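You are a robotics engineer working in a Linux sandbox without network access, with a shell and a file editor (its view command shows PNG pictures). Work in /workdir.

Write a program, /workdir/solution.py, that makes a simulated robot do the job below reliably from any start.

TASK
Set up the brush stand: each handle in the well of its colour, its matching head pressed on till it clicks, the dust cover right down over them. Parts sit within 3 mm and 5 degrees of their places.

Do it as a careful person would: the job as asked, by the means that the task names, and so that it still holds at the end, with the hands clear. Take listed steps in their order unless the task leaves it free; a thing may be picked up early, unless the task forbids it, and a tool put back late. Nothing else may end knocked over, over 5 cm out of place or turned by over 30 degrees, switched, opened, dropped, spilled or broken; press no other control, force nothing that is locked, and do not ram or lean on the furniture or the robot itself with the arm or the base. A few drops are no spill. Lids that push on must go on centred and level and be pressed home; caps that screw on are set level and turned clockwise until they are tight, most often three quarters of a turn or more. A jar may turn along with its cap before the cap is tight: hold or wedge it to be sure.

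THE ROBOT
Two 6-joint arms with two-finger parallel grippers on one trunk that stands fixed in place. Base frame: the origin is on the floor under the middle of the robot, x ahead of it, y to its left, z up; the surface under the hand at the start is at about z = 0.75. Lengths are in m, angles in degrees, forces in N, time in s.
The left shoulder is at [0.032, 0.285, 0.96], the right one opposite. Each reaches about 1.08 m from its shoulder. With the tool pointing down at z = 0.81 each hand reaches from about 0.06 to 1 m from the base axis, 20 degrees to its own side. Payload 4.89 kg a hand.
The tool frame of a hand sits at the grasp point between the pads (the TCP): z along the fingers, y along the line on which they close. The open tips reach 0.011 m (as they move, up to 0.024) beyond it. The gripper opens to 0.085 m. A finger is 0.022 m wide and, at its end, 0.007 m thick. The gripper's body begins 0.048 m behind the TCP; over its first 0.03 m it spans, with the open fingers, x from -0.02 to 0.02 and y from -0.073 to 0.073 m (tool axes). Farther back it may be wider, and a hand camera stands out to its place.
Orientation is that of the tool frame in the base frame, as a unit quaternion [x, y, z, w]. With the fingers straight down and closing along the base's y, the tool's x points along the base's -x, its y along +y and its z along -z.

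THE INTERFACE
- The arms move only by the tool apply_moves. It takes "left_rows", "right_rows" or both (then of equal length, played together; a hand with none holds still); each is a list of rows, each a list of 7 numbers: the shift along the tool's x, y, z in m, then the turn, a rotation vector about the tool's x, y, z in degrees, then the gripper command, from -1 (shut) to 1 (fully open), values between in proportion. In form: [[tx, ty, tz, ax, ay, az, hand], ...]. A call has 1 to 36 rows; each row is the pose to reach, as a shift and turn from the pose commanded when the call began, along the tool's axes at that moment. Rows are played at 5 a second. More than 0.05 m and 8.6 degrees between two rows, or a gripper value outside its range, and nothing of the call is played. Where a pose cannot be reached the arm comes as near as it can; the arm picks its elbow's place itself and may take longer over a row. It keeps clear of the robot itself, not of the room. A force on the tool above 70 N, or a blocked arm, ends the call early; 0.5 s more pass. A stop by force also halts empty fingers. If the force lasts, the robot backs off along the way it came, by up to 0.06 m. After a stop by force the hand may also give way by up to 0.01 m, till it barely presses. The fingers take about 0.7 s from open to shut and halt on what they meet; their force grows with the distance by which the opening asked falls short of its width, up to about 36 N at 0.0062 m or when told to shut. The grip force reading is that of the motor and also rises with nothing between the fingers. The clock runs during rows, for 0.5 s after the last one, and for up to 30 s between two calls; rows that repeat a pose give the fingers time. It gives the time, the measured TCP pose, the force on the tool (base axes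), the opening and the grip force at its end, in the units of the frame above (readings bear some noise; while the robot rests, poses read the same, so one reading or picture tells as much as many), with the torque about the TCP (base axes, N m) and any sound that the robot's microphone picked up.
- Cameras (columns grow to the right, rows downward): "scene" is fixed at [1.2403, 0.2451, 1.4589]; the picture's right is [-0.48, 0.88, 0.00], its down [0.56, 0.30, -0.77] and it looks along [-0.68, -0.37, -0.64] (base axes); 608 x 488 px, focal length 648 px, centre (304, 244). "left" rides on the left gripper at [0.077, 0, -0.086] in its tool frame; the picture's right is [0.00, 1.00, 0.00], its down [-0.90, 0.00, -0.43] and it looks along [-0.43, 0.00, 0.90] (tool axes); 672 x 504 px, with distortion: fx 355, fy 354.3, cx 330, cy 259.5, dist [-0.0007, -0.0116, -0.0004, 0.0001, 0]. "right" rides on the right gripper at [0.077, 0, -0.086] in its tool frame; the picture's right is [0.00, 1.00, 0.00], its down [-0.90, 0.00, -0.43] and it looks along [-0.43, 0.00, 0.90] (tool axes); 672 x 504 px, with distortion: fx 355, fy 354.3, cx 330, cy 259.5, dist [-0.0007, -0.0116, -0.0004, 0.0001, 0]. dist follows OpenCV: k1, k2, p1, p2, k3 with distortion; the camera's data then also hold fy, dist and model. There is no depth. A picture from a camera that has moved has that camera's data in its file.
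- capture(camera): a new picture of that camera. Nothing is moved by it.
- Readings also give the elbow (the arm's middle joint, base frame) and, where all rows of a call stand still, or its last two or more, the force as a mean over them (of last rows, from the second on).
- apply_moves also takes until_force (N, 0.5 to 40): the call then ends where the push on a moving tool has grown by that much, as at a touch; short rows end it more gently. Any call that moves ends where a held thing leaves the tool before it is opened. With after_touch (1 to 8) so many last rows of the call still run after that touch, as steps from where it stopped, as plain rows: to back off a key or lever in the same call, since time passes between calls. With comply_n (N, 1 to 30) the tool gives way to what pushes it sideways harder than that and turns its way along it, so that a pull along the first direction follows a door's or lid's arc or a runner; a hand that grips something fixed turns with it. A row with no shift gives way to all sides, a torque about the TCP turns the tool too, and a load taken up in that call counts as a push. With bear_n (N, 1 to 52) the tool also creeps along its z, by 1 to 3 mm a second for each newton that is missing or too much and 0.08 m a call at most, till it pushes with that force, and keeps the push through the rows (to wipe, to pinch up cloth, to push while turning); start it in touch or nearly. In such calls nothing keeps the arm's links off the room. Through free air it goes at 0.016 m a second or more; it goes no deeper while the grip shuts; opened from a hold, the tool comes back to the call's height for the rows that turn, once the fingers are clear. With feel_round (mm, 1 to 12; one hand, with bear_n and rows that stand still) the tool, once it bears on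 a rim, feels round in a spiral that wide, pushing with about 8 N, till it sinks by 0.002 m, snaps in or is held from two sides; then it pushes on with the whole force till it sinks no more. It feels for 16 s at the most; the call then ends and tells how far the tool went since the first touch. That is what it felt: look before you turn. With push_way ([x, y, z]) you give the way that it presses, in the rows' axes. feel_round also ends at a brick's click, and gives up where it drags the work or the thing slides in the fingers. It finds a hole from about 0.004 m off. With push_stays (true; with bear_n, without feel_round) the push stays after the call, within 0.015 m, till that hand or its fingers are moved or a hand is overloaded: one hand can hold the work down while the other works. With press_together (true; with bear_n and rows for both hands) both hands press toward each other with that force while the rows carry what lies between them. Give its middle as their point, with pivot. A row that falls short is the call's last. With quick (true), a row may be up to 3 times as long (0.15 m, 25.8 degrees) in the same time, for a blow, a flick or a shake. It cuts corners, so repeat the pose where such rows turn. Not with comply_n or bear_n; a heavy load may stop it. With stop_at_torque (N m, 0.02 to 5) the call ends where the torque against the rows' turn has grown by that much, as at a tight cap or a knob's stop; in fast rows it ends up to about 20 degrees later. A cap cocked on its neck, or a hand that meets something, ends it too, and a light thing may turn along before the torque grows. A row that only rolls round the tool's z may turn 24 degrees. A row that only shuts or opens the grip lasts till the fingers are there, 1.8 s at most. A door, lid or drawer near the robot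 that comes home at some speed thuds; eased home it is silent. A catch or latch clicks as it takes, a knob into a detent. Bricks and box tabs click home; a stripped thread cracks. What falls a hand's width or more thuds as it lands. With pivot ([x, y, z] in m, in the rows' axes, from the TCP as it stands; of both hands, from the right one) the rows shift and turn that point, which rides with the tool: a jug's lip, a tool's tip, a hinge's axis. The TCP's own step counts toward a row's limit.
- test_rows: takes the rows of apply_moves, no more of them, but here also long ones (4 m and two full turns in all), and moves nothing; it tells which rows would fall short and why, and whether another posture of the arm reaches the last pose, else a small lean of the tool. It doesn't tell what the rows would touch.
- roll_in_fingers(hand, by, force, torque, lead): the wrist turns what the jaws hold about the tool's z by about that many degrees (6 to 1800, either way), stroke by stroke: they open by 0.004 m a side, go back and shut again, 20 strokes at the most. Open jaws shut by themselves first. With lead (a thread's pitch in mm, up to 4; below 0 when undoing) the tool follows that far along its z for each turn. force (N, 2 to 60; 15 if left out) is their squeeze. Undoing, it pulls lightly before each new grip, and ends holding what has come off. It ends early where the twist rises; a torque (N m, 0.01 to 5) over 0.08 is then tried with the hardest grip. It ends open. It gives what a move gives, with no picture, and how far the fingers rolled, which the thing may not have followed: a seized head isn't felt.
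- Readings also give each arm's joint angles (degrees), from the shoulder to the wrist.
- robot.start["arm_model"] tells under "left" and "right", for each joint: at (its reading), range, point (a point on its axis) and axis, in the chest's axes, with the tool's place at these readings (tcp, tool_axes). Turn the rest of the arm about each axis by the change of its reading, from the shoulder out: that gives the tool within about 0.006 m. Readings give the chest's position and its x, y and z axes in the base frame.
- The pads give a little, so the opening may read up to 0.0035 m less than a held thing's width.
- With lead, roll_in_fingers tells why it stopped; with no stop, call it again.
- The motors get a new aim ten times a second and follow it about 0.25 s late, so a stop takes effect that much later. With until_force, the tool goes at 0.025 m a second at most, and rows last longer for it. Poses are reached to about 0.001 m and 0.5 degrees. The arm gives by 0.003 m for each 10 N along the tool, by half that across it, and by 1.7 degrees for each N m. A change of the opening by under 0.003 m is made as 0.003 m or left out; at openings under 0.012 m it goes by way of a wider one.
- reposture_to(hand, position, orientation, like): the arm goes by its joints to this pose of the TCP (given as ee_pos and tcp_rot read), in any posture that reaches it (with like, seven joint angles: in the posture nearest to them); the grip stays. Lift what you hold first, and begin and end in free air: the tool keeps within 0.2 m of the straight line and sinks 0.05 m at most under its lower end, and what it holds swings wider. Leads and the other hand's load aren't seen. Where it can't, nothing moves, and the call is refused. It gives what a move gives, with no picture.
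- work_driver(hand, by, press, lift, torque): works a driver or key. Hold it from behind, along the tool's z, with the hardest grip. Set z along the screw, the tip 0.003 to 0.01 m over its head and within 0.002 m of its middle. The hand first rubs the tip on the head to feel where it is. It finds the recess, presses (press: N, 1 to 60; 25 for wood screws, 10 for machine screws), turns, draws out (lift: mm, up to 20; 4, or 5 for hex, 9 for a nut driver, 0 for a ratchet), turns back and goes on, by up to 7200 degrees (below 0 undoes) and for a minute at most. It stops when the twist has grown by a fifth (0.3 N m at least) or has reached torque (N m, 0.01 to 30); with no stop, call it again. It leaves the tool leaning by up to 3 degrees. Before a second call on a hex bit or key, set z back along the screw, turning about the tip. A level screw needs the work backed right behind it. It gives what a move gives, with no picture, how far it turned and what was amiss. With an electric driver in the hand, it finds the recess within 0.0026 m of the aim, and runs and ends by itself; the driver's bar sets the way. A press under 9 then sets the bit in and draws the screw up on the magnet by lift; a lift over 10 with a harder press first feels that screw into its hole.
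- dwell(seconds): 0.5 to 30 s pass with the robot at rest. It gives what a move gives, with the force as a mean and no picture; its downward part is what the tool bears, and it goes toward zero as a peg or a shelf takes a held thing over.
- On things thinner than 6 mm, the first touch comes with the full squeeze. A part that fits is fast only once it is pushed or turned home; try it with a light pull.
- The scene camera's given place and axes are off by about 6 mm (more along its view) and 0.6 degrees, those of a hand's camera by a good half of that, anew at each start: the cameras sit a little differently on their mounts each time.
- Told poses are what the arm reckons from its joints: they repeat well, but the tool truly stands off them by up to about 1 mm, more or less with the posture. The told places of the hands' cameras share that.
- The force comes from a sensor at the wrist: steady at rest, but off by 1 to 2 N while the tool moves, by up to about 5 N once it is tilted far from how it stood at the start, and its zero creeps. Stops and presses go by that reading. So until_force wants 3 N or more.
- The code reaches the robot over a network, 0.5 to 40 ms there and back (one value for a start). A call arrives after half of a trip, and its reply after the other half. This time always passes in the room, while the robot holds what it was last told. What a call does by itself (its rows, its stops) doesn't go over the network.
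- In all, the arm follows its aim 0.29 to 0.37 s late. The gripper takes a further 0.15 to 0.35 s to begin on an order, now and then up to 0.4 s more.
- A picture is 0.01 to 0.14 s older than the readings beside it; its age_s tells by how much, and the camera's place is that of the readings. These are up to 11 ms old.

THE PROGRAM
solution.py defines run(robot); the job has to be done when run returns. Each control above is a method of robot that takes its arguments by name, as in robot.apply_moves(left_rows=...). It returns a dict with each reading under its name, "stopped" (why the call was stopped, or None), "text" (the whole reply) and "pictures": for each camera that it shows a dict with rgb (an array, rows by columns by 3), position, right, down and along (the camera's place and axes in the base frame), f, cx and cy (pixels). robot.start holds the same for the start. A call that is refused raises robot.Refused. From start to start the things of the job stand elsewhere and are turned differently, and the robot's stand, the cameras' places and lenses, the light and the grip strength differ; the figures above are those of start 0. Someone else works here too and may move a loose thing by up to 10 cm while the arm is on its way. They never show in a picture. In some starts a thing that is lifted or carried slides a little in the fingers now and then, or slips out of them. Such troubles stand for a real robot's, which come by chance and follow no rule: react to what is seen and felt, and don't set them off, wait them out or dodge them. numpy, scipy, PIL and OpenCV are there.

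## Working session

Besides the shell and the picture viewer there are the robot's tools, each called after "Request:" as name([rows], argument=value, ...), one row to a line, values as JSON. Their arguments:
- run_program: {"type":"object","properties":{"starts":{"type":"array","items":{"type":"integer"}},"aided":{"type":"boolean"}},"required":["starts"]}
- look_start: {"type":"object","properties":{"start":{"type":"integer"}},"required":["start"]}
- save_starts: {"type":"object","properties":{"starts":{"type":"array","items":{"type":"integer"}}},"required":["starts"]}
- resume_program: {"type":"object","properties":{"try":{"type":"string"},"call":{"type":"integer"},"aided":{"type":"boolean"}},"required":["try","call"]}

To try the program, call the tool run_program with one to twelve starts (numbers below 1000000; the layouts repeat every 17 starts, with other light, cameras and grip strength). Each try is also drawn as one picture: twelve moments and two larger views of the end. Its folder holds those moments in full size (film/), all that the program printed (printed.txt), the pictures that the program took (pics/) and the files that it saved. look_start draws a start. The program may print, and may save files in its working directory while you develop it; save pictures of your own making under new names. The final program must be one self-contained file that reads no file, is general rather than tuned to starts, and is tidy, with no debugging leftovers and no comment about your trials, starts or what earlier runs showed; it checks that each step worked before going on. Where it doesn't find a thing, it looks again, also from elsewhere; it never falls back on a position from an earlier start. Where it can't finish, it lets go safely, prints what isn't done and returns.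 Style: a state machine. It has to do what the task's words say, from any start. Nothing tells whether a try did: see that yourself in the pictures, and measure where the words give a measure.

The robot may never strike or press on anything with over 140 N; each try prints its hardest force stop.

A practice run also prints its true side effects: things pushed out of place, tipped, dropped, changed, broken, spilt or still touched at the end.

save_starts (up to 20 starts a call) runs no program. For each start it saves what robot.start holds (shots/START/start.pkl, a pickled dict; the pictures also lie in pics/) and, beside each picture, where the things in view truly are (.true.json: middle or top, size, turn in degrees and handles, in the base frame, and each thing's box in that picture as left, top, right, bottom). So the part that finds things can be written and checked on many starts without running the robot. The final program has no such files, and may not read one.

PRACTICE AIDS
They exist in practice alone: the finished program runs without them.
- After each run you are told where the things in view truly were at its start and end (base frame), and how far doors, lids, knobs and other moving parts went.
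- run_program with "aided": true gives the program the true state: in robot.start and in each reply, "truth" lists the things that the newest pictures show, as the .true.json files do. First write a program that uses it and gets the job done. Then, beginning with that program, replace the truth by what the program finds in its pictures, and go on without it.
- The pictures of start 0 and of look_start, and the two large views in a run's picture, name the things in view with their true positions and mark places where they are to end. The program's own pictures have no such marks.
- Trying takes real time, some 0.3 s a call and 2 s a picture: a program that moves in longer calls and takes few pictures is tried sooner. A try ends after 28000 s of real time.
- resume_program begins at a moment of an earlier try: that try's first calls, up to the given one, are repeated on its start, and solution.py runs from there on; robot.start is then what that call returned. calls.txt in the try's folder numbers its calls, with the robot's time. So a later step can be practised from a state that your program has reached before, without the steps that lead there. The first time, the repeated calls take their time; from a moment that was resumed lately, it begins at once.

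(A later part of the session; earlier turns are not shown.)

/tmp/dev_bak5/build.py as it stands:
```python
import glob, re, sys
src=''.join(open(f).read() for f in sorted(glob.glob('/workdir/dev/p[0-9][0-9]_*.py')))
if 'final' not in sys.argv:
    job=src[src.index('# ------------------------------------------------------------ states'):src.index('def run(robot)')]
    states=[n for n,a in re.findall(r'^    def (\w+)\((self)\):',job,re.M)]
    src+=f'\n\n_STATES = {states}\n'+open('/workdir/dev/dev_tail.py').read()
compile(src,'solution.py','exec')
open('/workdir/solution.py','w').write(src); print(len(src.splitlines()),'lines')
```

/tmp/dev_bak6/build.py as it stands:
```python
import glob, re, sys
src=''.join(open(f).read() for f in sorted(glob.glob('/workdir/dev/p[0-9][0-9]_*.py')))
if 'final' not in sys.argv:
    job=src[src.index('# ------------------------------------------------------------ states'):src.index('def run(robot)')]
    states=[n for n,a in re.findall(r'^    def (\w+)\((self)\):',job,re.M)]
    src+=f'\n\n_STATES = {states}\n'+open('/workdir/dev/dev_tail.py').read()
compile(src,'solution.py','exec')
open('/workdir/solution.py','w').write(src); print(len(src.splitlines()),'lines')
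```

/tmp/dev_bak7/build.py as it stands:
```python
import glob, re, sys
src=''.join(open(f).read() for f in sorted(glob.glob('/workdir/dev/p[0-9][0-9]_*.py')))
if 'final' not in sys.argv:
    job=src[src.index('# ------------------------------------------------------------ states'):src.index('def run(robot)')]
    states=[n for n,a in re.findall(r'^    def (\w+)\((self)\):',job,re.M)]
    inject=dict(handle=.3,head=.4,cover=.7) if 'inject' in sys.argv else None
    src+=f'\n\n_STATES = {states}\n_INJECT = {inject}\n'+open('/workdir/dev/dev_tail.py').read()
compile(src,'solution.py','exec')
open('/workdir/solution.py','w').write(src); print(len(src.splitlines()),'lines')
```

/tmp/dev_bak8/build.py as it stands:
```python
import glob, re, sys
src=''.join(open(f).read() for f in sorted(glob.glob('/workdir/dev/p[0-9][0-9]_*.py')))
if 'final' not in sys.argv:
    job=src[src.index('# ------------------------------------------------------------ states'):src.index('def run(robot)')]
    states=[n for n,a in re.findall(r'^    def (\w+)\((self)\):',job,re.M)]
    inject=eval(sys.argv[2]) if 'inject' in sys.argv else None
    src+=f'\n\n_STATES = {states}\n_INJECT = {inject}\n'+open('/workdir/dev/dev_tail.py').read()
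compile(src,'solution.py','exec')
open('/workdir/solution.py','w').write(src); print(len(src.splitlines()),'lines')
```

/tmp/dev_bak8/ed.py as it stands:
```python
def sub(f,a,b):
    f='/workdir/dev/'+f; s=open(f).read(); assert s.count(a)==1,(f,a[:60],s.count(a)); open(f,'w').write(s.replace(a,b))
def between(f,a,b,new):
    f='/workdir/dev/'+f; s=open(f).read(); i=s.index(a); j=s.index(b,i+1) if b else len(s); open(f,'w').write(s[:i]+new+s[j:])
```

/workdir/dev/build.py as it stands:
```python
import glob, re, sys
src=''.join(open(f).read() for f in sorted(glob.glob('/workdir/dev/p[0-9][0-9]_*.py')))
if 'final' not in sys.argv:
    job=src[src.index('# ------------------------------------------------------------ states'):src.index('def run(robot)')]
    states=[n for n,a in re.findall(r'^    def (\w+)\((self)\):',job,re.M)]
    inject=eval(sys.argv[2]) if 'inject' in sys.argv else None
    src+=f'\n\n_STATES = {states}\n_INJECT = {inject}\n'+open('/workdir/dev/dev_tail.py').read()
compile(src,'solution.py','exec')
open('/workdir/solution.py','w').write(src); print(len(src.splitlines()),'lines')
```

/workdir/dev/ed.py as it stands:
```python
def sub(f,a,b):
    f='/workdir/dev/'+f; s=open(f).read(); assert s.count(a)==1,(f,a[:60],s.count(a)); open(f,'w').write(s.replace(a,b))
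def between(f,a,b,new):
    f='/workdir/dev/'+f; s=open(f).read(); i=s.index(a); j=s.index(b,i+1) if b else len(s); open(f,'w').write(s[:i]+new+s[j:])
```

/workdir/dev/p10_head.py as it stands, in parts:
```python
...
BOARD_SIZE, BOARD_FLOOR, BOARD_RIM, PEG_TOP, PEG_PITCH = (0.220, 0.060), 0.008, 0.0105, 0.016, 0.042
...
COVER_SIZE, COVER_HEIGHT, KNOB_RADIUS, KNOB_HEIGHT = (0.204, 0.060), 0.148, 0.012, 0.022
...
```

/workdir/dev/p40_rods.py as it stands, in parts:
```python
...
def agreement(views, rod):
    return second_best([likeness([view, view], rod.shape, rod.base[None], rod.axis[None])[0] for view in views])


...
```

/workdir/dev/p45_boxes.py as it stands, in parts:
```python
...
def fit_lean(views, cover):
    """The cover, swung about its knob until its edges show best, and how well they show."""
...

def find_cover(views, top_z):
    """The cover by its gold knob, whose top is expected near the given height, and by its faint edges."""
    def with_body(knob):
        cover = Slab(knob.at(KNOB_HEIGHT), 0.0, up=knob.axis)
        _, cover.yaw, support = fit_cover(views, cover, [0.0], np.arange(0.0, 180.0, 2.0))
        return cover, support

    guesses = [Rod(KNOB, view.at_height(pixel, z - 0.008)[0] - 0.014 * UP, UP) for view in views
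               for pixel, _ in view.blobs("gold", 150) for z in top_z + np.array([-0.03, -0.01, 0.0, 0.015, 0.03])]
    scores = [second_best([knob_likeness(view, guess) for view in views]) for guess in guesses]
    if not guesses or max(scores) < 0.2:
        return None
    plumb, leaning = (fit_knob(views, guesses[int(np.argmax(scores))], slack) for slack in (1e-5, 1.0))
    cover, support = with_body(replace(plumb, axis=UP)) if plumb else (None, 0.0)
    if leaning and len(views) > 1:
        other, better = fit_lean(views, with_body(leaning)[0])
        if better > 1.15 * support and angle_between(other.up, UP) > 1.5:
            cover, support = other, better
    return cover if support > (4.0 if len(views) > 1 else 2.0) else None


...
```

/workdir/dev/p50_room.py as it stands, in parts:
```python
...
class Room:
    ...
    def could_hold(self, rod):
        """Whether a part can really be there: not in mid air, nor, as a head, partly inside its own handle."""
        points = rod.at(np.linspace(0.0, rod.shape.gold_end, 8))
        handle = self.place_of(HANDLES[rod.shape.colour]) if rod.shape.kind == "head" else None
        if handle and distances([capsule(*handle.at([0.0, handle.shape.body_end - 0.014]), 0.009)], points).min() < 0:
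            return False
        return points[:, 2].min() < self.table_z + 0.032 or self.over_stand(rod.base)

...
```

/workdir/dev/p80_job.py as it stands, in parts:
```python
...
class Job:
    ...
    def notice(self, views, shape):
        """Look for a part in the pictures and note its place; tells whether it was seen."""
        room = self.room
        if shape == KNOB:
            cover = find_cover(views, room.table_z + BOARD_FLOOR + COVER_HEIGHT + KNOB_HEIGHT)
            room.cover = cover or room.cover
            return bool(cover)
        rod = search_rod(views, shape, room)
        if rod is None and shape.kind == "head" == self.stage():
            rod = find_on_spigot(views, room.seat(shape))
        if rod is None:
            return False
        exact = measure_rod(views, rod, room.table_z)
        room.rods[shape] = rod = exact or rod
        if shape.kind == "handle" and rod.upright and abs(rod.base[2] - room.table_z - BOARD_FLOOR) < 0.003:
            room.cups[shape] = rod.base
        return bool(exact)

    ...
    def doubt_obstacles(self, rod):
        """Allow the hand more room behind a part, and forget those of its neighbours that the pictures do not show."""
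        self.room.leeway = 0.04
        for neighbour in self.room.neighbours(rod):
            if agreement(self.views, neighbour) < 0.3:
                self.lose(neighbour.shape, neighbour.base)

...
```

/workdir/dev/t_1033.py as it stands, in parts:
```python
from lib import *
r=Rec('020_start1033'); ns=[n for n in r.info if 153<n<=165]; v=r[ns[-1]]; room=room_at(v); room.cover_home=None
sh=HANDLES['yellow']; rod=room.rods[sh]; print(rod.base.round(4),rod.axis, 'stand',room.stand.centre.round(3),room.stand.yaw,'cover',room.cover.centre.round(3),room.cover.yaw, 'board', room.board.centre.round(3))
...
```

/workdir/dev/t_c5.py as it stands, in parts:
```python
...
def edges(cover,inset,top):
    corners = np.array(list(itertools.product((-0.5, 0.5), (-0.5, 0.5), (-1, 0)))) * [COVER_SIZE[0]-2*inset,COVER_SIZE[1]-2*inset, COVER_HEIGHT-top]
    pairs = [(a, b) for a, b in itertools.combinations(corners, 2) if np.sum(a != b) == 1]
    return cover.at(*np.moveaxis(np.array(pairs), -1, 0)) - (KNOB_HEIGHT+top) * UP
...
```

```bash
cd /workdir/dev; python3 - <<'E'
from ed import *
sub('p80_job.py','''            if agreement(self.views, neighbour) < 0.3:
''','''            if agreement(self.views, neighbour) < 0.3 or not self.room.could_hold(neighbour):
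''')
sub('p45_boxes.py','''def find_cover(views, top_z):
    """The cover by its gold knob, whose top is expected near the given height, and by its faint edges."""''','''def find_cover(views, top_z, last):
    """The cover by its gold knob, whose top is expected near the given height, and by its faint edges.

    How it leant when it was last seen serves as one more guess."""''')
sub('p45_boxes.py','''        other, better = fit_lean(views, with_body(leaning)[0])
''','''        starts = [with_body(leaning)[0]] + [last] * bool(last and last.up[2] < 1)
        other, better = max((fit_lean(views, start) for start in starts), key=lambda option: option[1])
''')
sub('p80_job.py','find_cover(views, room.table_z + BOARD_FLOOR + COVER_HEIGHT + KNOB_HEIGHT)','find_cover(views, room.table_z + BOARD_FLOOR + COVER_HEIGHT + KNOB_HEIGHT, room.cover)')
E
sed -i 's/room.cover_home=None/room.cover_home=None; room.leeway=.04/' t_1033.py; python3 t_1033.py | cut -c1-100; time python3 t_mc.py 150; time python3 t_mch.py "range(120)"
```

```text
[ 0.8  -0.17  0.76] [-0.06 -1.    0.  ] stand [ 0.78 -0.06  0.79] 86.71626454857896 cover [0.78 0.2 
4 ['blue head', 'yellow head', 'purple head', 'teal head', 'pink head', 'yellow handle']
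right direct 48 reach 48 free 48
right shift 392 reach 392 free 220
lay 0.05 roll inf
(np.float64(0.056761240544060176), True)
[0.001, 0.031, 0.0349, 0.0341, 0.0529, 0.051, 0.1749, 0.0867, 0.0513, 0.1666, 0.1559, 0.1194, 0.0874
left direct 48 reach 0 free 0
left shift 392 reach 128 free 0
lay 0.05 roll inf
None
[0.001, 0.031, 0.0349, 0.0341, 0.0529, 0.051, 0.21, 0.0867, 0.0513, 0.1945, 0.1559, 0.1194, 0.0874, 
[[ 0.77 -0.43  0.76]
 [ 0.69  0.03  0.76]
 [ 0.69 -0.04  0.76]
 [ 0.69 -0.1   0.76]
 [ 0.77 -0.41  0.76]
 [ 0.77 -0.28  0.76]]
[(('board', 'ends'), 17), (('board', 'final'), 25), (('board', 'roll'), 1), (('board', 'shift'), 7), (('on', 'ends'), 1), (('on', 'final'), 41), (('on', 'none'), 2), (('on', 'shift'), 6), (('stand', 'ends'), 8), (('stand', 'final'), 7), (('stand', 'none'), 22), (('stand', 'roll'), 1), (('stand', 'shift'), 12)]
('stand', 'none', 2, 'pink', 3, 55, -172, 0, 3, 162, [0.95, -0.18])
('stand', 'none', 11, 'blue', -96, 45, -170, 0, 0, 114, [0.93, -0.08])
('stand', 'none', 14, 'blue', 128, 35, 170, 0, 0, 192, [0.98, -0.12])
('stand', 'none', 0, 'teal', -147, 9, -11, 0, 0, 454, [0.86, 0.04])
('stand', 'none', 12, 'pink', -116, 43, 60, 0, 3, 216, [0.92, 0.1])
('stand', 'none', 4, 'yellow', -68, 44, 177, 0, 11, 673, [0.79, 0.12])
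('stand', 'none', 10, 'teal', 128, 30, -30, 0, 57, 550, [0.84, -0.11])
('on', 'none', 12, 'purple', -16, 6, -110, 0, 0, 310, [0.89, -0.25])
('stand', 'none', 5, 'yellow', -10, 45, 10, 0, 5, 616, [0.84, -0.09])
('stand', 'none', 8, 'teal', -108, 46, 8, 0, 4, 587, [0.79, 0.11])
('stand', 'none', 14, 'blue', 120, 37, -24, 0, 0, 204, [0.94, -0.09])
('stand', 'none', 6, 'blue', 25, 45, 176, 0, 0, 182, [0.94, -0.02])
('stand', 'none', 9, 'blue', -129, 4, 3, 0, 8, 388, [0.86, -0.22])
('on', 'none', 11, 'blue', 55, -11, 7, 0, 0, 482, [0.81, -0.34])
('stand', 'none', 15, 'teal', -91, 53, -11, 0, 0, 145, [0.94, -0.03])
('stand', 'none', 1, 'pink', -57, 52, -180, 0, 0, 9, [0.95, -0.14])
('stand', 'none', 4, 'pink', 130, -8, 10, 0, 106, 696, [0.75, -0.04])
('stand', 'none', 16, 'yellow', -39, 47, 14, 0, 0, 16, [0.95, -0.15])
('stand', 'none', 5, 'blue', -140, -18, 45, 0, 0, 728, [0.75, 0.03])
('stand', 'none', 8, 'purple', 137, -6, -180, 0, 212, 572, [0.77, -0.18])
('stand', 'none', 9, 'teal', 145, 58, -170, 0, 0, 158, [0.93, 0.09])
('stand', 'none', 12, 'purple', -78, 45, 10, 0, 0, 166, [0.93, 0.08])
('stand', 'none', 15, 'teal', 98, 59, 86, 0, 8, 150, [0.92, -0.24])
('stand', 'none', 10, 'pink', 40, 46, 172, 0, 12, 558, [0.81, -0.07])
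[(('on', 'none'), 6), (('table', 'final'), 49), (('table', 'none'), 1), (('table', 'roll>final'), 2), (('table', 'roll>roll>final'), 1), (('table', 'roll>roll>roll>final'), 2), (('table', 'roll>roll>shift'), 3), (('table', 'roll>shift'), 13), (('table', 'shift'), 43)] cpu max 13.350591659545898
7 [17, 39, 61, 67, 75, 80, 110]
real	2m1.801s
user	3m59.482s
sys	0m1.602s

real	3m39.784s
user	7m12.593s
sys	0m1.542s
```

```bash
cd /workdir/dev; python3 build.py final; cd ..; wc -l solution.py; awk 'length>120{print FILENAME": "FNR": "length}' solution.py; python3 -m pyflakes solution.py 2>&1 | head; python3 - <<'E'
import ast,re
s=open('/workdir/solution.py').read(); t=ast.parse(s)
names=[n.name for n in ast.walk(t) if isinstance(n,(ast.FunctionDef,ast.ClassDef))]
for n in t.body:
    if isinstance(n,ast.Assign):
        names+=[x.id for tg in n.targets for x in ast.walk(tg) if isinstance(x,ast.Name)]
print([n for n in names if len(re.findall(r'\b'+n+r'\b',s))<2])
E
grep -n "open(\|pickle\|truth\|_INJECT" solution.py; tail -8 solution.py
```

```text
2121 lines
2121 solution.py
python3.13: No module named pyflakes
['__str__']
    def finish(self):
        for arm in self.arms:
            arm.park()
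        print("The brush stand is set up.")


def run(robot):
    Job(robot).run()
```

Request:
run_program(starts=[3001,3002,3003,3004,3005,3006,3007,3008,3009,3010,3011,3012])

```text
start 3001: the program ran to its end; ended at 541 s after 244 calls; force stops 0; side effects: none; picture: runs/021_start3001/film.png
truly, at the start (base frame, m): brush stand middle [0.867, -0.075, 0.771], turned 86.0 degrees; brush handle middle [0.785, 0.138, 0.801], turned 101.0 degrees; brush handle middle [0.761, 0.261, 0.801], turned 101.0 degrees; brush handle middle [0.793, 0.097, 0.801], turned 101.0 degrees; brush handle middle [0.777, 0.179, 0.801], turned 101.0 degrees; brush handle middle [0.769, 0.22, 0.801], turned 101.0 degrees; dust cover middle [0.865, 0.196, 0.843], turned 101.0 degrees; powder brush head middle [0.808, -0.276, 0.788], turned 83.0 degrees; blusher brush head middle [0.698, -0.446, 0.76], turned 21.0 degrees; contour brush head middle [0.803, -0.318, 0.782], turned 83.0 degrees; blending brush head middle [0.813, -0.235, 0.781], turned 83.0 degrees; shader brush head middle [0.798, -0.36, 0.778], turned 83.0 degrees; brush head board middle [0.803, -0.318, 0.758], turned -97.0 degrees; handle board middle [0.826, 0.188, 0.765], turned -79.0 degrees; eyebrow pencil cap middle [0.855, -0.623, 0.755], turned 54.0 degrees; pencil drawer middle [0.75, -0.609, 0.691], slid to 0.068 (shut 0.0, open 0.19)
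truly, at the end (base frame, m): brush stand middle [0.867, -0.075, 0.771], turned 86.0 degrees; brush handle middle [0.862, -0.151, 0.805], turned 81.0 degrees; brush handle middle [0.865, -0.113, 0.805], turned 97.0 degrees; brush handle middle [0.867, -0.075, 0.805], turned 73.0 degrees; brush handle middle [0.87, -0.037, 0.805], turned 65.0 degrees; brush handle middle [0.873, 0.001, 0.805], turned 65.0 degrees; dust cover middle [0.867, -0.075, 0.847], turned 86.0 degrees; powder brush head middle [0.862, -0.15, 0.87], turned 99.0 degrees; blusher brush head middle [0.865, -0.113, 0.867], turned -166.0 degrees; contour brush head middle [0.867, -0.075, 0.864], turned 74.0 degrees; blending brush head middle [0.87, -0.037, 0.863], turned 85.0 degrees; shader brush head middle [0.872, 0.001, 0.861], turned 75.0 degrees
truly, parts that move: pencil drawer slides from 0 (shut) to 190 (open) mm: 68 at the start, 68 to 68 on the way, 68 at the end; spray bottle trigger turns from 0 (shut) to 20 (open) degrees: -0 at the start, -0 to -0 on the way, -0 at the end; top desk drawer slides from 0 (shut) to 343 (open) mm: 0 at the start, 0 to 0 on the way, 0 at the end
The brush stand is set up.

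start 3002: the program ran to its end; ended at 512 s after 238 calls; force stops 0; side effects: none; picture: runs/021_start3002/film.png
truly, at the start (base frame, m): brush stand middle [0.732, -0.059, 0.771], turned -43.0 degrees; brush handle middle [0.679, 0.157, 0.801], turned 95.0 degrees; brush handle middle [0.669, 0.283, 0.801], turned 95.0 degrees; brush handle middle [0.683, 0.115, 0.801], turned 95.0 degrees; brush handle middle [0.676, 0.199, 0.801], turned 95.0 degrees; brush handle middle [0.672, 0.241, 0.801], turned 95.0 degrees; dust cover middle [0.766, 0.206, 0.843], turned 95.0 degrees; powder brush head middle [0.705, -0.295, 0.788], turned 78.0 degrees; blusher brush head middle [0.679, -0.418, 0.785], turned 78.0 degrees; contour brush head middle [0.696, -0.336, 0.782], turned 78.0 degrees; blending brush head middle [0.714, -0.253, 0.781], turned 78.0 degrees; shader brush head middle [0.688, -0.377, 0.778], turned 78.0 degrees; handle board middle [0.726, 0.203, 0.765], turned -85.0 degrees; brush head board middle [0.696, -0.336, 0.758], turned -102.0 degrees; sponge middle [0.9, 0.43, 0.766]; microfibre cloth middle [0.967, 0.243, 0.753], its own corners [[0.851, 0.351, 0.753], [0.857, 0.134, 0.754], [1.077, 0.139, 0.753], [1.071, 0.356, 0.754]], 100% lying open
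truly, at the end (base frame, m): brush stand middle [0.732, -0.059, 0.771], turned -43.0 degrees; brush handle middle [0.677, -0.007, 0.805], turned 133.0 degrees; brush handle middle [0.705, -0.034, 0.805], turned 144.0 degrees; brush handle middle [0.733, -0.059, 0.805], turned 132.0 degrees; brush handle middle [0.76, -0.085, 0.805], turned 137.0 degrees; brush handle middle [0.788, -0.112, 0.805], turned 128.0 degrees; dust cover middle [0.731, -0.06, 0.847], turned 137.0 degrees; powder brush head middle [0.678, -0.007, 0.87], turned 109.0 degrees; blusher brush head middle [0.705, -0.033, 0.867], turned 148.0 degrees; contour brush head middle [0.733, -0.059, 0.864], turned 118.0 degrees; blending brush head middle [0.76, -0.085, 0.863], turned -164.0 degrees; shader brush head middle [0.788, -0.112, 0.86], turned 135.0 degrees; brush head board middle [0.696, -0.336, 0.758], turned -102.0 degrees; pencil drawer middle [0.65, -0.609, 0.691], slid to 0.068 (shut 0.0, open 0.19); eyebrow pencil cap middle [0.755, -0.623, 0.755], turned 54.0 degrees
truly, parts that move: pencil drawer slides from 0 (shut) to 190 (open) mm: 68 at the start, 68 to 68 on the way, 68 at the end; top desk drawer slides from 0 (shut) to 343 (open) mm: 0 at the start, 0 to 0 on the way, 0 at the end
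The brush stand is set up.

start 3003: the program ran to its end; ended at 731 s after 319 calls; force stops 0; side effects: none; picture: runs/021_start3003/film.png
truly, at the start (base frame, m): brush stand middle [0.865, -0.017, 0.771], turned 107.0 degrees; brush handle middle [0.742, 0.23, 0.801], turned 89.0 degrees; brush handle middle [0.743, 0.356, 0.801], turned 89.0 degrees; brush handle middle [0.741, 0.188, 0.801], turned 89.0 degrees; brush handle middle [0.742, 0.272, 0.801], turned 89.0 degrees; brush handle middle [0.743, 0.314, 0.801], turned 89.0 degrees; dust cover middle [0.832, 0.271, 0.843], turned 89.0 degrees; powder brush head middle [0.734, -0.277, 0.762], turned -94.0 degrees; blusher brush head middle [0.747, -0.422, 0.76], turned 29.0 degrees; contour brush head middle [0.808, -0.3, 0.782], turned 105.0 degrees; blending brush head middle [0.826, -0.201, 0.757], turned 20.0 degrees; shader brush head middle [0.775, -0.366, 0.757], turned 81.0 degrees; handle board middle [0.792, 0.271, 0.765], turned -91.0 degrees; brush head board middle [0.808, -0.3, 0.758], turned -75.0 degrees
truly, at the end (base frame, m): brush stand middle [0.865, -0.017, 0.771], turned 107.0 degrees; brush handle middle [0.887, -0.09, 0.805], turned 95.0 degrees; brush handle middle [0.876, -0.054, 0.805], turned 55.0 degrees; brush handle middle [0.865, -0.017, 0.805], turned 98.0 degrees; brush handle middle [0.854, 0.02, 0.805], turned 88.0 degrees; brush handle middle [0.843, 0.056, 0.805], turned 84.0 degrees; dust cover middle [0.865, -0.016, 0.847], turned 107.0 degrees; powder brush head middle [0.887, -0.09, 0.87], turned -142.0 degrees; blusher brush head middle [0.876, -0.054, 0.867], turned -56.0 degrees; contour brush head middle [0.865,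 -0.017, 0.864], turned 124.0 degrees; blending brush head middle [0.854, 0.019, 0.864], turned -174.0 degrees; shader brush head middle [0.843, 0.055, 0.861], turned 51.0 degrees
truly, parts that move: spray bottle trigger turns from 0 (shut) to 20 (open) degrees: -0 at the start, -0 to -0 on the way, -0 at the end; top desk drawer slides from 0 (shut) to 343 (open) mm: 0 at the start, 0 to 0 on the way, 0 at the end; pencil drawer slides from 0 (shut) to 190 (open) mm: 68 at the start, 68 to 68 on the way, 68 at the end
Setback: the dust cover finds no seat
The brush stand is set up.

start 3004: the program ran to its end; ended at 1067 s after 563 calls; force stops 0; side effects: bs teal handle on the floor; picture: runs/021_start3004/film.png
truly, at the start (base frame, m): brush stand middle [0.89, -0.021, 0.771], turned -91.0 degrees; brush handle middle [0.843, 0.227, 0.801], turned 86.0 degrees; brush handle middle [0.852, 0.353, 0.801], turned 86.0 degrees; brush handle middle [0.84, 0.186, 0.801], turned 86.0 degrees; brush handle middle [0.846, 0.269, 0.801], turned 86.0 degrees; brush handle middle [0.849, 0.311, 0.801], turned 86.0 degrees; dust cover middle [0.936, 0.263, 0.843], turned 86.0 degrees; powder brush head middle [0.859, -0.224, 0.788], turned 98.0 degrees; blusher brush head middle [0.827, -0.342, 0.766], turned -143.0 degrees; contour brush head middle [0.865, -0.266, 0.782], turned 98.0 degrees; blending brush head middle [0.853, -0.183, 0.781], turned 98.0 degrees; shader brush head middle [0.871, -0.308, 0.778], turned 98.0 degrees
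truly, at the end (base frame, m): brush stand middle [0.888, -0.02, 0.771], turned -91.0 degrees; brush handle middle [0.889, 0.055, 0.805], turned 56.0 degrees; brush handle middle [0.492, 0.104, 0.007], turned -120.0 degrees; brush handle middle [0.887, -0.021, 0.805], turned 56.0 degrees; brush handle middle [0.887, -0.059, 0.805], turned 78.0 degrees; brush handle middle [0.887, -0.097, 0.805], turned 80.0 degrees; dust cover middle [0.936, 0.263, 0.843], turned 86.0 degrees; powder brush head middle [0.863, -0.207, 0.786], turned 103.0 degrees; blusher brush head middle [0.847, 0.132, 0.76], turned -69.0 degrees; contour brush head middle [0.888, -0.021, 0.865], turned 78.0 degrees; blending brush head middle [0.887, -0.059, 0.864], turned 132.0 degrees; shader brush head middle [0.887, -0.097, 0.861], turned 43.0 degrees
truly, parts that move: top desk drawer slides from 0 (shut) to 343 (open) mm: 0 at the start, 0 to 0 on the way, 0 at the end; pencil drawer slides from 0 (shut) to 190 (open) mm: 68 at the start, 68 to 68 on the way, 68 at the end
Setback: the teal head finds no seat
Setback: the teal handle is not in its place
Setback: the teal handle slipped out of the fingers
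Setback: not in sight: teal handle
Setback: the teal handle is not where it was seen
Setback: the teal handle is not where it was seen
Setback: the teal handle is not where it was seen
Setback: the teal handle is not where it was seen
Setback: not in sight: teal handle
Setback: the teal handle is not where it was seen
Not in place: teal handle, teal head, pink head, dust cover

start 3005: the program ran to its end; ended at 617 s after 293 calls; force stops 0; side effects: none; picture: runs/021_start3005/film.png
truly, at the start (base frame, m): brush stand middle [0.783, -0.062, 0.771], turned -93.0 degrees; brush handle middle [0.691, 0.168, 0.801], turned 83.0 degrees; brush handle middle [0.705, 0.293, 0.801], turned 83.0 degrees; brush handle middle [0.686, 0.126, 0.801], turned 83.0 degrees; brush handle middle [0.696, 0.209, 0.801], turned 83.0 degrees; brush handle middle [0.7, 0.251, 0.801], turned 83.0 degrees; dust cover middle [0.785, 0.199, 0.843], turned 83.0 degrees; powder brush head middle [0.668, -0.289, 0.788], turned 83.0 degrees; blusher brush head middle [0.653, -0.414, 0.785], turned 83.0 degrees; contour brush head middle [0.663, -0.331, 0.782], turned 83.0 degrees; blending brush head middle [0.722, -0.2, 0.757], turned 19.0 degrees; shader brush head middle [0.729, -0.335, 0.757], turned 149.0 degrees; brush head board middle [0.663, -0.331, 0.758], turned -97.0 degrees; handle board middle [0.745, 0.204, 0.765], turned -97.0 degrees; brush pot middle [0.915, -0.225, 0.798], turned -90.0 degrees; eyebrow pencil cap middle [0.755, -0.623, 0.755], turned 54.0 degrees
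truly, at the end (base frame, m): brush stand middle [0.783, -0.062, 0.771], turned -93.0 degrees; brush handle middle [0.788, 0.014, 0.805], turned 83.0 degrees; brush handle middle [0.785, -0.024, 0.805], turned 83.0 degrees; brush handle middle [0.782, -0.062, 0.805], turned 82.0 degrees; brush handle middle [0.78, -0.1, 0.805], turned 92.0 degrees; brush handle middle [0.778, -0.138, 0.805], turned 86.0 degrees; dust cover middle [0.783, -0.063, 0.847], turned 87.0 degrees; powder brush head middle [0.788, 0.014, 0.87], turned 76.0 degrees; blusher brush head middle [0.785, -0.024, 0.868], turned 104.0 degrees; contour brush head middle [0.782, -0.062, 0.865], turned 64.0 degrees; blending brush head middle [0.78, -0.1, 0.864], turned 157.0 degrees; shader brush head middle [0.778, -0.138, 0.86], turned 72.0 degrees; brush head board middle [0.663, -0.331, 0.758], turned -97.0 degrees; pencil drawer middle [0.65, -0.609, 0.691], slid to 0.068 (shut 0.0, open 0.19); eyebrow pencil cap middle [0.755, -0.623, 0.755], turned 54.0 degrees
truly, parts that move: pencil drawer slides from 0 (shut) to 190 (open) mm: 68 at the start, 68 to 68 on the way, 68 at the end; top desk drawer slides from 0 (shut) to 343 (open) mm: 0 at the start, 0 to 0 on the way, 0 at the end
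Setback: the blue head slipped out of the fingers
The brush stand is set up.

start 3006: the program ran to its end; ended at 555 s after 249 calls; force stops 0; side effects: none; picture: runs/021_start3006/film.png
truly, at the start (base frame, m): brush stand middle [0.832, -0.09, 0.771], turned -25.0 degrees; brush handle middle [0.789, 0.135, 0.801], turned 95.0 degrees; brush handle middle [0.779, 0.26, 0.801], turned 95.0 degrees; brush handle middle [0.792, 0.093, 0.801], turned 95.0 degrees; brush handle middle [0.786, 0.177, 0.801], turned 95.0 degrees; brush handle middle [0.782, 0.218, 0.801], turned 95.0 degrees; dust cover middle [0.875, 0.184, 0.843], turned 95.0 degrees; powder brush head middle [0.807, -0.274, 0.788], turned 74.0 degrees; blusher brush head middle [0.823, -0.464, 0.76], turned 137.0 degrees; contour brush head middle [0.795, -0.314, 0.782], turned 74.0 degrees; blending brush head middle [0.818, -0.234, 0.781], turned 74.0 degrees; shader brush head middle [0.782, -0.391, 0.765], turned -160.0 degrees; handle board middle [0.836, 0.181, 0.765], turned -85.0 degrees; brush head board middle [0.795, -0.314, 0.758], turned -106.0 degrees
truly, at the end (base frame, m): brush stand middle [0.832, -0.09, 0.771], turned -25.0 degrees; brush handle middle [0.763, -0.058, 0.805], turned 143.0 degrees; brush handle middle [0.798, -0.074, 0.805], turned 160.0 degrees; brush handle middle [0.832, -0.09, 0.805], turned 146.0 degrees; brush handle middle [0.867, -0.107, 0.805], turned 156.0 degrees; brush handle middle [0.9, -0.122, 0.805], turned 62.0 degrees; dust cover middle [0.832, -0.091, 0.847], turned 154.0 degrees; powder brush head middle [0.764, -0.058, 0.87], turned 120.0 degrees; blusher brush head middle [0.798, -0.074, 0.867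], turned -2.0 degrees; contour brush head middle [0.832, -0.09, 0.865], turned 134.0 degrees; blending brush head middle [0.867, -0.107, 0.863], turned 158.0 degrees; shader brush head middle [0.9, -0.123, 0.861], turned -20.0 degrees
truly, parts that move: spray bottle trigger turns from 0 (shut) to 20 (open) degrees: -0 at the start, -0 to -0 on the way, -0 at the end; top desk drawer slides from 0 (shut) to 343 (open) mm: 0 at the start, 0 to 0 on the way, 0 at the end; pencil drawer slides from 0 (shut) to 190 (open) mm: 68 at the start, 68 to 68 on the way, 68 at the end
The brush stand is set up.

start 3007: the program ran to its end; ended at 587 s after 264 calls; force stops 0; side effects: none; picture: runs/021_start3007/film.png
truly, at the start (base frame, m): brush stand middle [0.881, -0.14, 0.771], turned -89.0 degrees; brush handle middle [0.788, 0.108, 0.801], turned 107.0 degrees; brush handle middle [0.752, 0.228, 0.801], turned 107.0 degrees; brush handle middle [0.8, 0.067, 0.801], turned 107.0 degrees; brush handle middle [0.776, 0.148, 0.801], turned 107.0 degrees; brush handle middle [0.764, 0.188, 0.801], turned 107.0 degrees; dust cover middle [0.862, 0.174, 0.843], turned 107.0 degrees; powder brush head middle [0.808, -0.313, 0.768], turned -152.0 degrees; blusher brush head middle [0.797, -0.485, 0.785], turned 70.0 degrees; contour brush head middle [0.825, -0.406, 0.782], turned 70.0 degrees; blending brush head middle [0.785, -0.26, 0.757], turned 112.0 degrees; shader brush head middle [0.811, -0.445, 0.778], turned 70.0 degrees; handle board middle [0.824, 0.162, 0.765], turned -73.0 degrees; brush head board middle [0.825, -0.406, 0.758], turned -110.0 degrees
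truly, at the end (base frame, m): brush stand middle [0.881, -0.14, 0.771], turned -89.0 degrees; brush handle middle [0.88, -0.064, 0.805], turned 82.0 degrees; brush handle middle [0.88, -0.101, 0.805], turned 112.0 degrees; brush handle middle [0.881, -0.139, 0.805], turned 77.0 degrees; brush handle middle [0.882, -0.178, 0.805], turned 87.0 degrees; brush handle middle [0.883, -0.216, 0.805], turned 83.0 degrees; dust cover middle [0.882, -0.141, 0.847], turned 91.0 degrees; powder brush head middle [0.881, -0.064, 0.87], turned -161.0 degrees; blusher brush head middle [0.881, -0.101, 0.868], turned 19.0 degrees; contour brush head middle [0.881, -0.139, 0.865], turned 70.0 degrees; blending brush head middle [0.882, -0.178, 0.864], turned 155.0 degrees; shader brush head middle [0.883, -0.216, 0.861], turned 91.0 degrees
truly, parts that move: spray bottle trigger turns from 0 (shut) to 20 (open) degrees: -0 at the start, -0 to -0 on the way, -0 at the end; pencil drawer slides from 0 (shut) to 190 (open) mm: 68 at the start, 68 to 68 on the way, 68 at the end; top desk drawer slides from 0 (shut) to 343 (open) mm: 0 at the start, 0 to 0 on the way, 0 at the end
The brush stand is set up.

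start 3008: the program ran to its end; ended at 606 s after 269 calls; force stops 0; side effects: none; picture: runs/021_start3008/film.png
truly, at the start (base frame, m): brush stand middle [0.901, -0.212, 0.771], turned -92.0 degrees; brush handle middle [0.784, 0.096, 0.801], turned 84.0 degrees; brush handle middle [0.796, 0.221, 0.801], turned 84.0 degrees; brush handle middle [0.78, 0.054, 0.801], turned 84.0 degrees; brush handle middle [0.788, 0.137, 0.801], turned 84.0 degrees; brush handle middle [0.792, 0.179, 0.801], turned 84.0 degrees; dust cover middle [0.878, 0.129, 0.843], turned 84.0 degrees; powder brush head middle [0.787, -0.335, 0.788], turned 97.0 degrees; blusher brush head middle [0.763, -0.482, 0.767], turned -142.0 degrees; contour brush head middle [0.792, -0.377, 0.782], turned 97.0 degrees; blending brush head middle [0.782, -0.294, 0.781], turned 97.0 degrees; shader brush head middle [0.817, -0.408, 0.766], turned -128.0 degrees; brush head board middle [0.792, -0.377, 0.758], turned -83.0 degrees; handle board middle [0.838, 0.132, 0.765], turned -96.0 degrees
truly, at the end (base frame, m): brush stand middle [0.901, -0.212, 0.771], turned -92.0 degrees; brush handle middle [0.903, -0.136, 0.805], turned 86.0 degrees; brush handle middle [0.902, -0.174, 0.805], turned 82.0 degrees; brush handle middle [0.901, -0.211, 0.805], turned 84.0 degrees; brush handle middle [0.9, -0.25, 0.805], turned -12.0 degrees; brush handle middle [0.899, -0.288, 0.805], turned 67.0 degrees; dust cover middle [0.901, -0.212, 0.847], turned 88.0 degrees; powder brush head middle [0.903, -0.136, 0.87], turned 83.0 degrees; blusher brush head middle [0.902, -0.174, 0.867], turned -161.0 degrees; contour brush head middle [0.901, -0.211, 0.864], turned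 76.0 degrees; blending brush head middle [0.9, -0.25, 0.863], turned 107.0 degrees; shader brush head middle [0.898, -0.288, 0.86], turned 142.0 degrees; brush head board middle [0.792, -0.377, 0.758], turned -83.0 degrees
truly, parts that move: pencil drawer slides from 0 (shut) to 190 (open) mm: 68 at the start, 68 to 68 on the way, 68 at the end
Setback: the yellow handle slipped out of the fingers
The brush stand is set up.

start 3009: the program ran to its end; ended at 545 s after 245 calls; force stops 0; side effects: none; picture: runs/021_start3009/film.png
truly, at the start (base frame, m): brush stand middle [0.846, -0.128, 0.771], turned -91.0 degrees; brush handle middle [0.733, 0.1, 0.801], turned 98.0 degrees; brush handle middle [0.715, 0.224, 0.801], turned 98.0 degrees; brush handle middle [0.739, 0.058, 0.801], turned 98.0 degrees; brush handle middle [0.727, 0.141, 0.801], turned 98.0 degrees; brush handle middle [0.721, 0.183, 0.801], turned 98.0 degrees; dust cover middle [0.816, 0.154, 0.843], turned 98.0 degrees; powder brush head middle [0.717, -0.306, 0.788], turned 102.0 degrees; blusher brush head middle [0.743, -0.43, 0.785], turned 102.0 degrees; contour brush head middle [0.726, -0.348, 0.782], turned 102.0 degrees; blending brush head middle [0.708, -0.265, 0.781], turned 102.0 degrees; shader brush head middle [0.734, -0.389, 0.778], turned 102.0 degrees; brush head board middle [0.726, -0.348, 0.758], turned -78.0 degrees; handle board middle [0.777, 0.148, 0.765], turned -82.0 degrees; brush pot middle [0.965, -0.275, 0.798], turned -90.0 degrees
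truly, at the end (base frame, m): brush stand middle [0.846, -0.128, 0.771], turned -91.0 degrees; brush handle middle [0.848, -0.052, 0.805], turned 78.0 degrees; brush handle middle [0.847, -0.09, 0.805], turned 99.0 degrees; brush handle middle [0.847, -0.128, 0.805], turned 79.0 degrees; brush handle middle [0.846, -0.166, 0.805], turned 86.0 degrees; brush handle middle [0.845, -0.204, 0.805], turned 87.0 degrees; dust cover middle [0.846, -0.129, 0.847], turned 89.0 degrees; powder brush head middle [0.848, -0.052, 0.87], turned 86.0 degrees; blusher brush head middle [0.847, -0.09, 0.867], turned 103.0 degrees; contour brush head middle [0.847, -0.128, 0.865], turned 65.0 degrees; blending brush head middle [0.846, -0.166, 0.863], turned 152.0 degrees; shader brush head middle [0.845, -0.204, 0.861], turned 92.0 degrees; brush head board middle [0.726, -0.348, 0.758], turned -78.0 degrees
truly, parts that move: pencil drawer slides from 0 (shut) to 190 (open) mm: 68 at the start, 68 to 68 on the way, 68 at the end; top desk drawer slides from 0 (shut) to 343 (open) mm: 0 at the start, 0 to 0 on the way, 0 at the end
The brush stand is set up.

start 3010: the program ran to its end; ended at 360 s after 175 calls; force stops 0; side effects: none; picture: runs/021_start3010/film.png
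truly, at the start (base frame, m): brush stand middle [0.895, -0.106, 0.771], turned 98.0 degrees; brush handle middle [0.776, 0.181, 0.801], turned 89.0 degrees; brush handle middle [0.779, 0.307, 0.801], turned 89.0 degrees; brush handle middle [0.775, 0.139, 0.801], turned 89.0 degrees; brush handle middle [0.777, 0.223, 0.801], turned 89.0 degrees; brush handle middle [0.778, 0.265, 0.801], turned 89.0 degrees; dust cover middle [0.867, 0.221, 0.843], turned 89.0 degrees; powder brush head middle [0.793, -0.223, 0.788], turned 90.0 degrees; blusher brush head middle [0.793, -0.349, 0.785], turned 90.0 degrees; contour brush head middle [0.793, -0.265, 0.782], turned 90.0 degrees; blending brush head middle [0.709, -0.191, 0.757], turned -11.0 degrees; shader brush head middle [0.753, -0.289, 0.757], turned -165.0 degrees; brush head board middle [0.793, -0.265, 0.758], turned -90.0 degrees; handle board middle [0.827, 0.222, 0.765], turned -91.0 degrees; eyebrow pencil cap middle [0.855, -0.573, 0.755], turned 54.0 degrees; pencil drawer middle [0.75, -0.559, 0.691], slid to 0.068 (shut 0.0, open 0.19)
truly, at the end (base frame, m): brush stand middle [0.895, -0.106, 0.771], turned 98.0 degrees; brush handle middle [0.87, 0.068, 0.756], turned 40.0 degrees; brush handle middle [0.9, -0.144, 0.805], turned 57.0 degrees; brush handle middle [0.894, -0.106, 0.805], turned 87.0 degrees; brush handle middle [0.89, -0.068, 0.805], turned 71.0 degrees; brush handle middle [0.884, -0.031, 0.805], turned 87.0 degrees; dust cover middle [0.867, 0.221, 0.843], turned 89.0 degrees; powder brush head middle [0.793, -0.223, 0.788], turned 90.0 degrees; blusher brush head middle [0.793, -0.349, 0.785], turned 90.0 degrees; contour brush head middle [0.793, -0.265, 0.782], turned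 90.0 degrees; blending brush head middle [0.709, -0.191, 0.757], turned -11.0 degrees; shader brush head middle [0.753, -0.289, 0.757], turned -165.0 degrees
truly, parts that move: pencil drawer slides from 0 (shut) to 190 (open) mm: 68 at the start, 68 to 68 on the way, 68 at the end; top desk drawer slides from 0 (shut) to 343 (open) mm: 0 at the start, 0 to 0 on the way, 0 at the end
Setback: the pink handle slipped out of the fingers
Setback: the fingertips did not meet the pink handle
Setback: the fingertips did not meet the pink handle
Setback: the fingertips did not meet the pink handle
Setback: the fingertips did not meet the pink handle
Setback: the fingertips did not meet the pink handle
Not in place: pink handle, blue head, yellow head, purple head, teal head, pink head, dust cover

start 3011: the program ran to its end; ended at 601 s after 258 calls; force stops 0; side effects: none; picture: runs/021_start3011/film.png
truly, at the start (base frame, m): brush stand middle [0.898, -0.156, 0.771], turned -94.0 degrees; brush handle middle [0.745, 0.118, 0.801], turned 88.0 degrees; brush handle middle [0.75, 0.244, 0.801], turned 88.0 degrees; brush handle middle [0.744, 0.076, 0.801], turned 88.0 degrees; brush handle middle [0.747, 0.16, 0.801], turned 88.0 degrees; brush handle middle [0.748, 0.202, 0.801], turned 88.0 degrees; dust cover middle [0.837, 0.157, 0.843], turned 88.0 degrees; powder brush head middle [0.769, -0.333, 0.788], turned 92.0 degrees; blusher brush head middle [0.795, -0.503, 0.766], turned -124.0 degrees; contour brush head middle [0.77, -0.375, 0.782], turned 92.0 degrees; blending brush head middle [0.807, -0.245, 0.757], turned 93.0 degrees; shader brush head middle [0.782, -0.41, 0.765], turned -13.0 degrees; brush head board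 middle [0.77, -0.375, 0.758], turned -88.0 degrees; brush pot middle [1.015, -0.275, 0.798], turned -90.0 degrees; handle board middle [0.797, 0.158, 0.765], turned -92.0 degrees
truly, at the end (base frame, m): brush stand middle [0.898, -0.156, 0.771], turned -94.0 degrees; brush handle middle [0.903, -0.08, 0.805], turned 77.0 degrees; brush handle middle [0.9, -0.117, 0.805], turned 87.0 degrees; brush handle middle [0.898, -0.155, 0.805], turned 70.0 degrees; brush handle middle [0.895, -0.193, 0.805], turned 85.0 degrees; brush handle middle [0.893, -0.231, 0.805], turned 86.0 degrees; dust cover middle [0.898, -0.155, 0.847], turned 86.0 degrees; powder brush head middle [0.903, -0.08, 0.87], turned 68.0 degrees; contour brush head middle [0.898, -0.155, 0.864], turned 82.0 degrees; blending brush head middle [0.895, -0.193, 0.863], turned 157.0 degrees; shader brush head middle [0.893, -0.231, 0.861], turned 170.0 degrees; brush head board middle [0.771, -0.375, 0.758], turned -88.0 degrees
truly, parts that move: spray bottle trigger turns from 0 (shut) to 20 (open) degrees: -0 at the start, -0 to -0 on the way, -0 at the end; pencil drawer slides from 0 (shut) to 190 (open) mm: 68 at the start, 68 to 68 on the way, 68 at the end; top desk drawer slides from 0 (shut) to 343 (open) mm: 0 at the start, 0 to 0 on the way, 0 at the end
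The brush stand is set up.

start 3012: the program ran to its end; ended at 661 s after 298 calls; force stops 0; side effects: none; picture: runs/021_start3012/film.png
truly, at the start (base frame, m): brush stand middle [0.892, -0.142, 0.771], turned 98.0 degrees; brush handle middle [0.74, 0.181, 0.801], turned 86.0 degrees; brush handle middle [0.748, 0.307, 0.801], turned 86.0 degrees; brush handle middle [0.737, 0.139, 0.801], turned 86.0 degrees; brush handle middle [0.743, 0.223, 0.801], turned 86.0 degrees; brush handle middle [0.746, 0.265, 0.801], turned 86.0 degrees; dust cover middle [0.833, 0.217, 0.843], turned 86.0 degrees; powder brush head middle [0.769, -0.231, 0.788], turned 101.0 degrees; blusher brush head middle [0.793, -0.355, 0.785], turned 101.0 degrees; contour brush head middle [0.777, -0.272, 0.782], turned 101.0 degrees; blending brush head middle [0.761, -0.19, 0.781], turned 101.0 degrees; shader brush head middle [0.84, -0.337, 0.757], turned 129.0 degrees; handle board middle [0.793, 0.22, 0.765], turned -94.0 degrees; brush head board middle [0.777, -0.272, 0.758], turned -79.0 degrees; eyebrow pencil cap middle [0.855, -0.573, 0.755], turned 54.0 degrees; pencil drawer middle [0.75, -0.559, 0.691], slid to 0.068 (shut 0.0, open 0.19)
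truly, at the end (base frame, m): brush stand middle [0.892, -0.142, 0.771], turned 98.0 degrees; brush handle middle [0.902, -0.217, 0.805], turned 84.0 degrees; brush handle middle [0.897, -0.18, 0.805], turned 75.0 degrees; brush handle middle [0.892, -0.142, 0.805], turned 87.0 degrees; brush handle middle [0.887, -0.104, 0.805], turned 76.0 degrees; brush handle middle [0.881, -0.066, 0.805], turned 78.0 degrees; dust cover middle [0.892, -0.143, 0.847], turned 98.0 degrees; powder brush head middle [0.903, -0.217, 0.87], turned 125.0 degrees; blusher brush head middle [0.897, -0.18, 0.867], turned 109.0 degrees; contour brush head middle [0.892, -0.142, 0.864], turned 90.0 degrees; blending brush head middle [0.887, -0.104, 0.863], turned 161.0 degrees; shader brush head middle [0.881, -0.066, 0.861], turned -34.0 degrees
truly, parts that move: pencil drawer slides from 0 (shut) to 190 (open) mm: 68 at the start, 68 to 68 on the way, 68 at the end; top desk drawer slides from 0 (shut) to 343 (open) mm: 0 at the start, 0 to 0 on the way, 0 at the end
Setback: the yellow head slipped out of the fingers
The brush stand is set up.
```

View /workdir/runs/021_start3004/film.png

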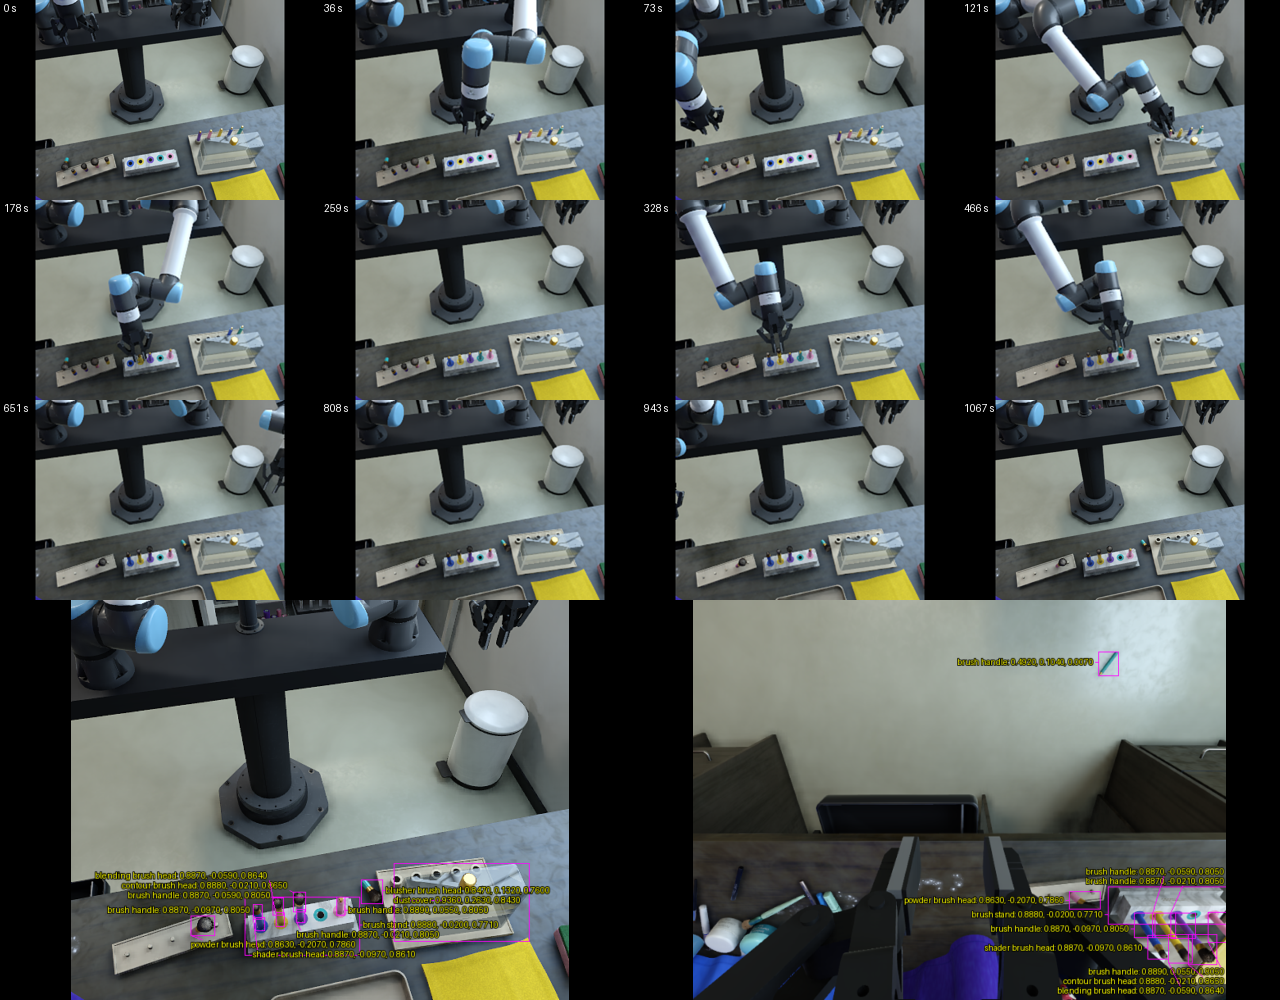

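```bash
cd /workdir; cp solution.py dev/final_021.py.txt; ls runs/021_start3004 runs/021_start3004/film; ls runs/021_start3004/pics | wc -l; head -5 runs/021_start3004/calls.txt | cut -c1-300; ls runs/021_start3004/pics | head; cat runs/021_start3004/pics/$(ls runs/021_start3004/pics | grep json | sed -n 6p)
```

```text
runs/021_start3004:
calls.txt
film
film.png
pics
printed.txt
solution.py

runs/021_start3004/film:
00_0s.png
01_36s.png
02_73s.png
03_121s.png
04_178s.png
05_259s.png
06_328s.png
07_466s.png
08_651s.png
09_808s.png
10_943s.png
11_1067s.png
434
1 2.5 s apply_moves
2 5.0 s apply_moves
3 5.0 s capture
4 7.8 s apply_moves
5 7.8 s capture
000_left.json
000_left.png
000_right.json
000_right.png
000_scene.json
000_scene.png
004_right.json
004_right.png
006_right.json
006_right.png
{"position": [0.8287, -0.106, 1.0002], "right": [-0.8265, 0.5629, -0.0013], "down": [0.4265, 0.6277, 0.6513], "along": [0.3674, 0.5377, -0.7589], "f": 355.0, "cx": 330.0, "cy": 259.5, "fy": 354.3, "dist": [-0.0007, -0.0116, -0.0004, 0.0001, 0], "model": "radial", "age_s": 0.131}
```

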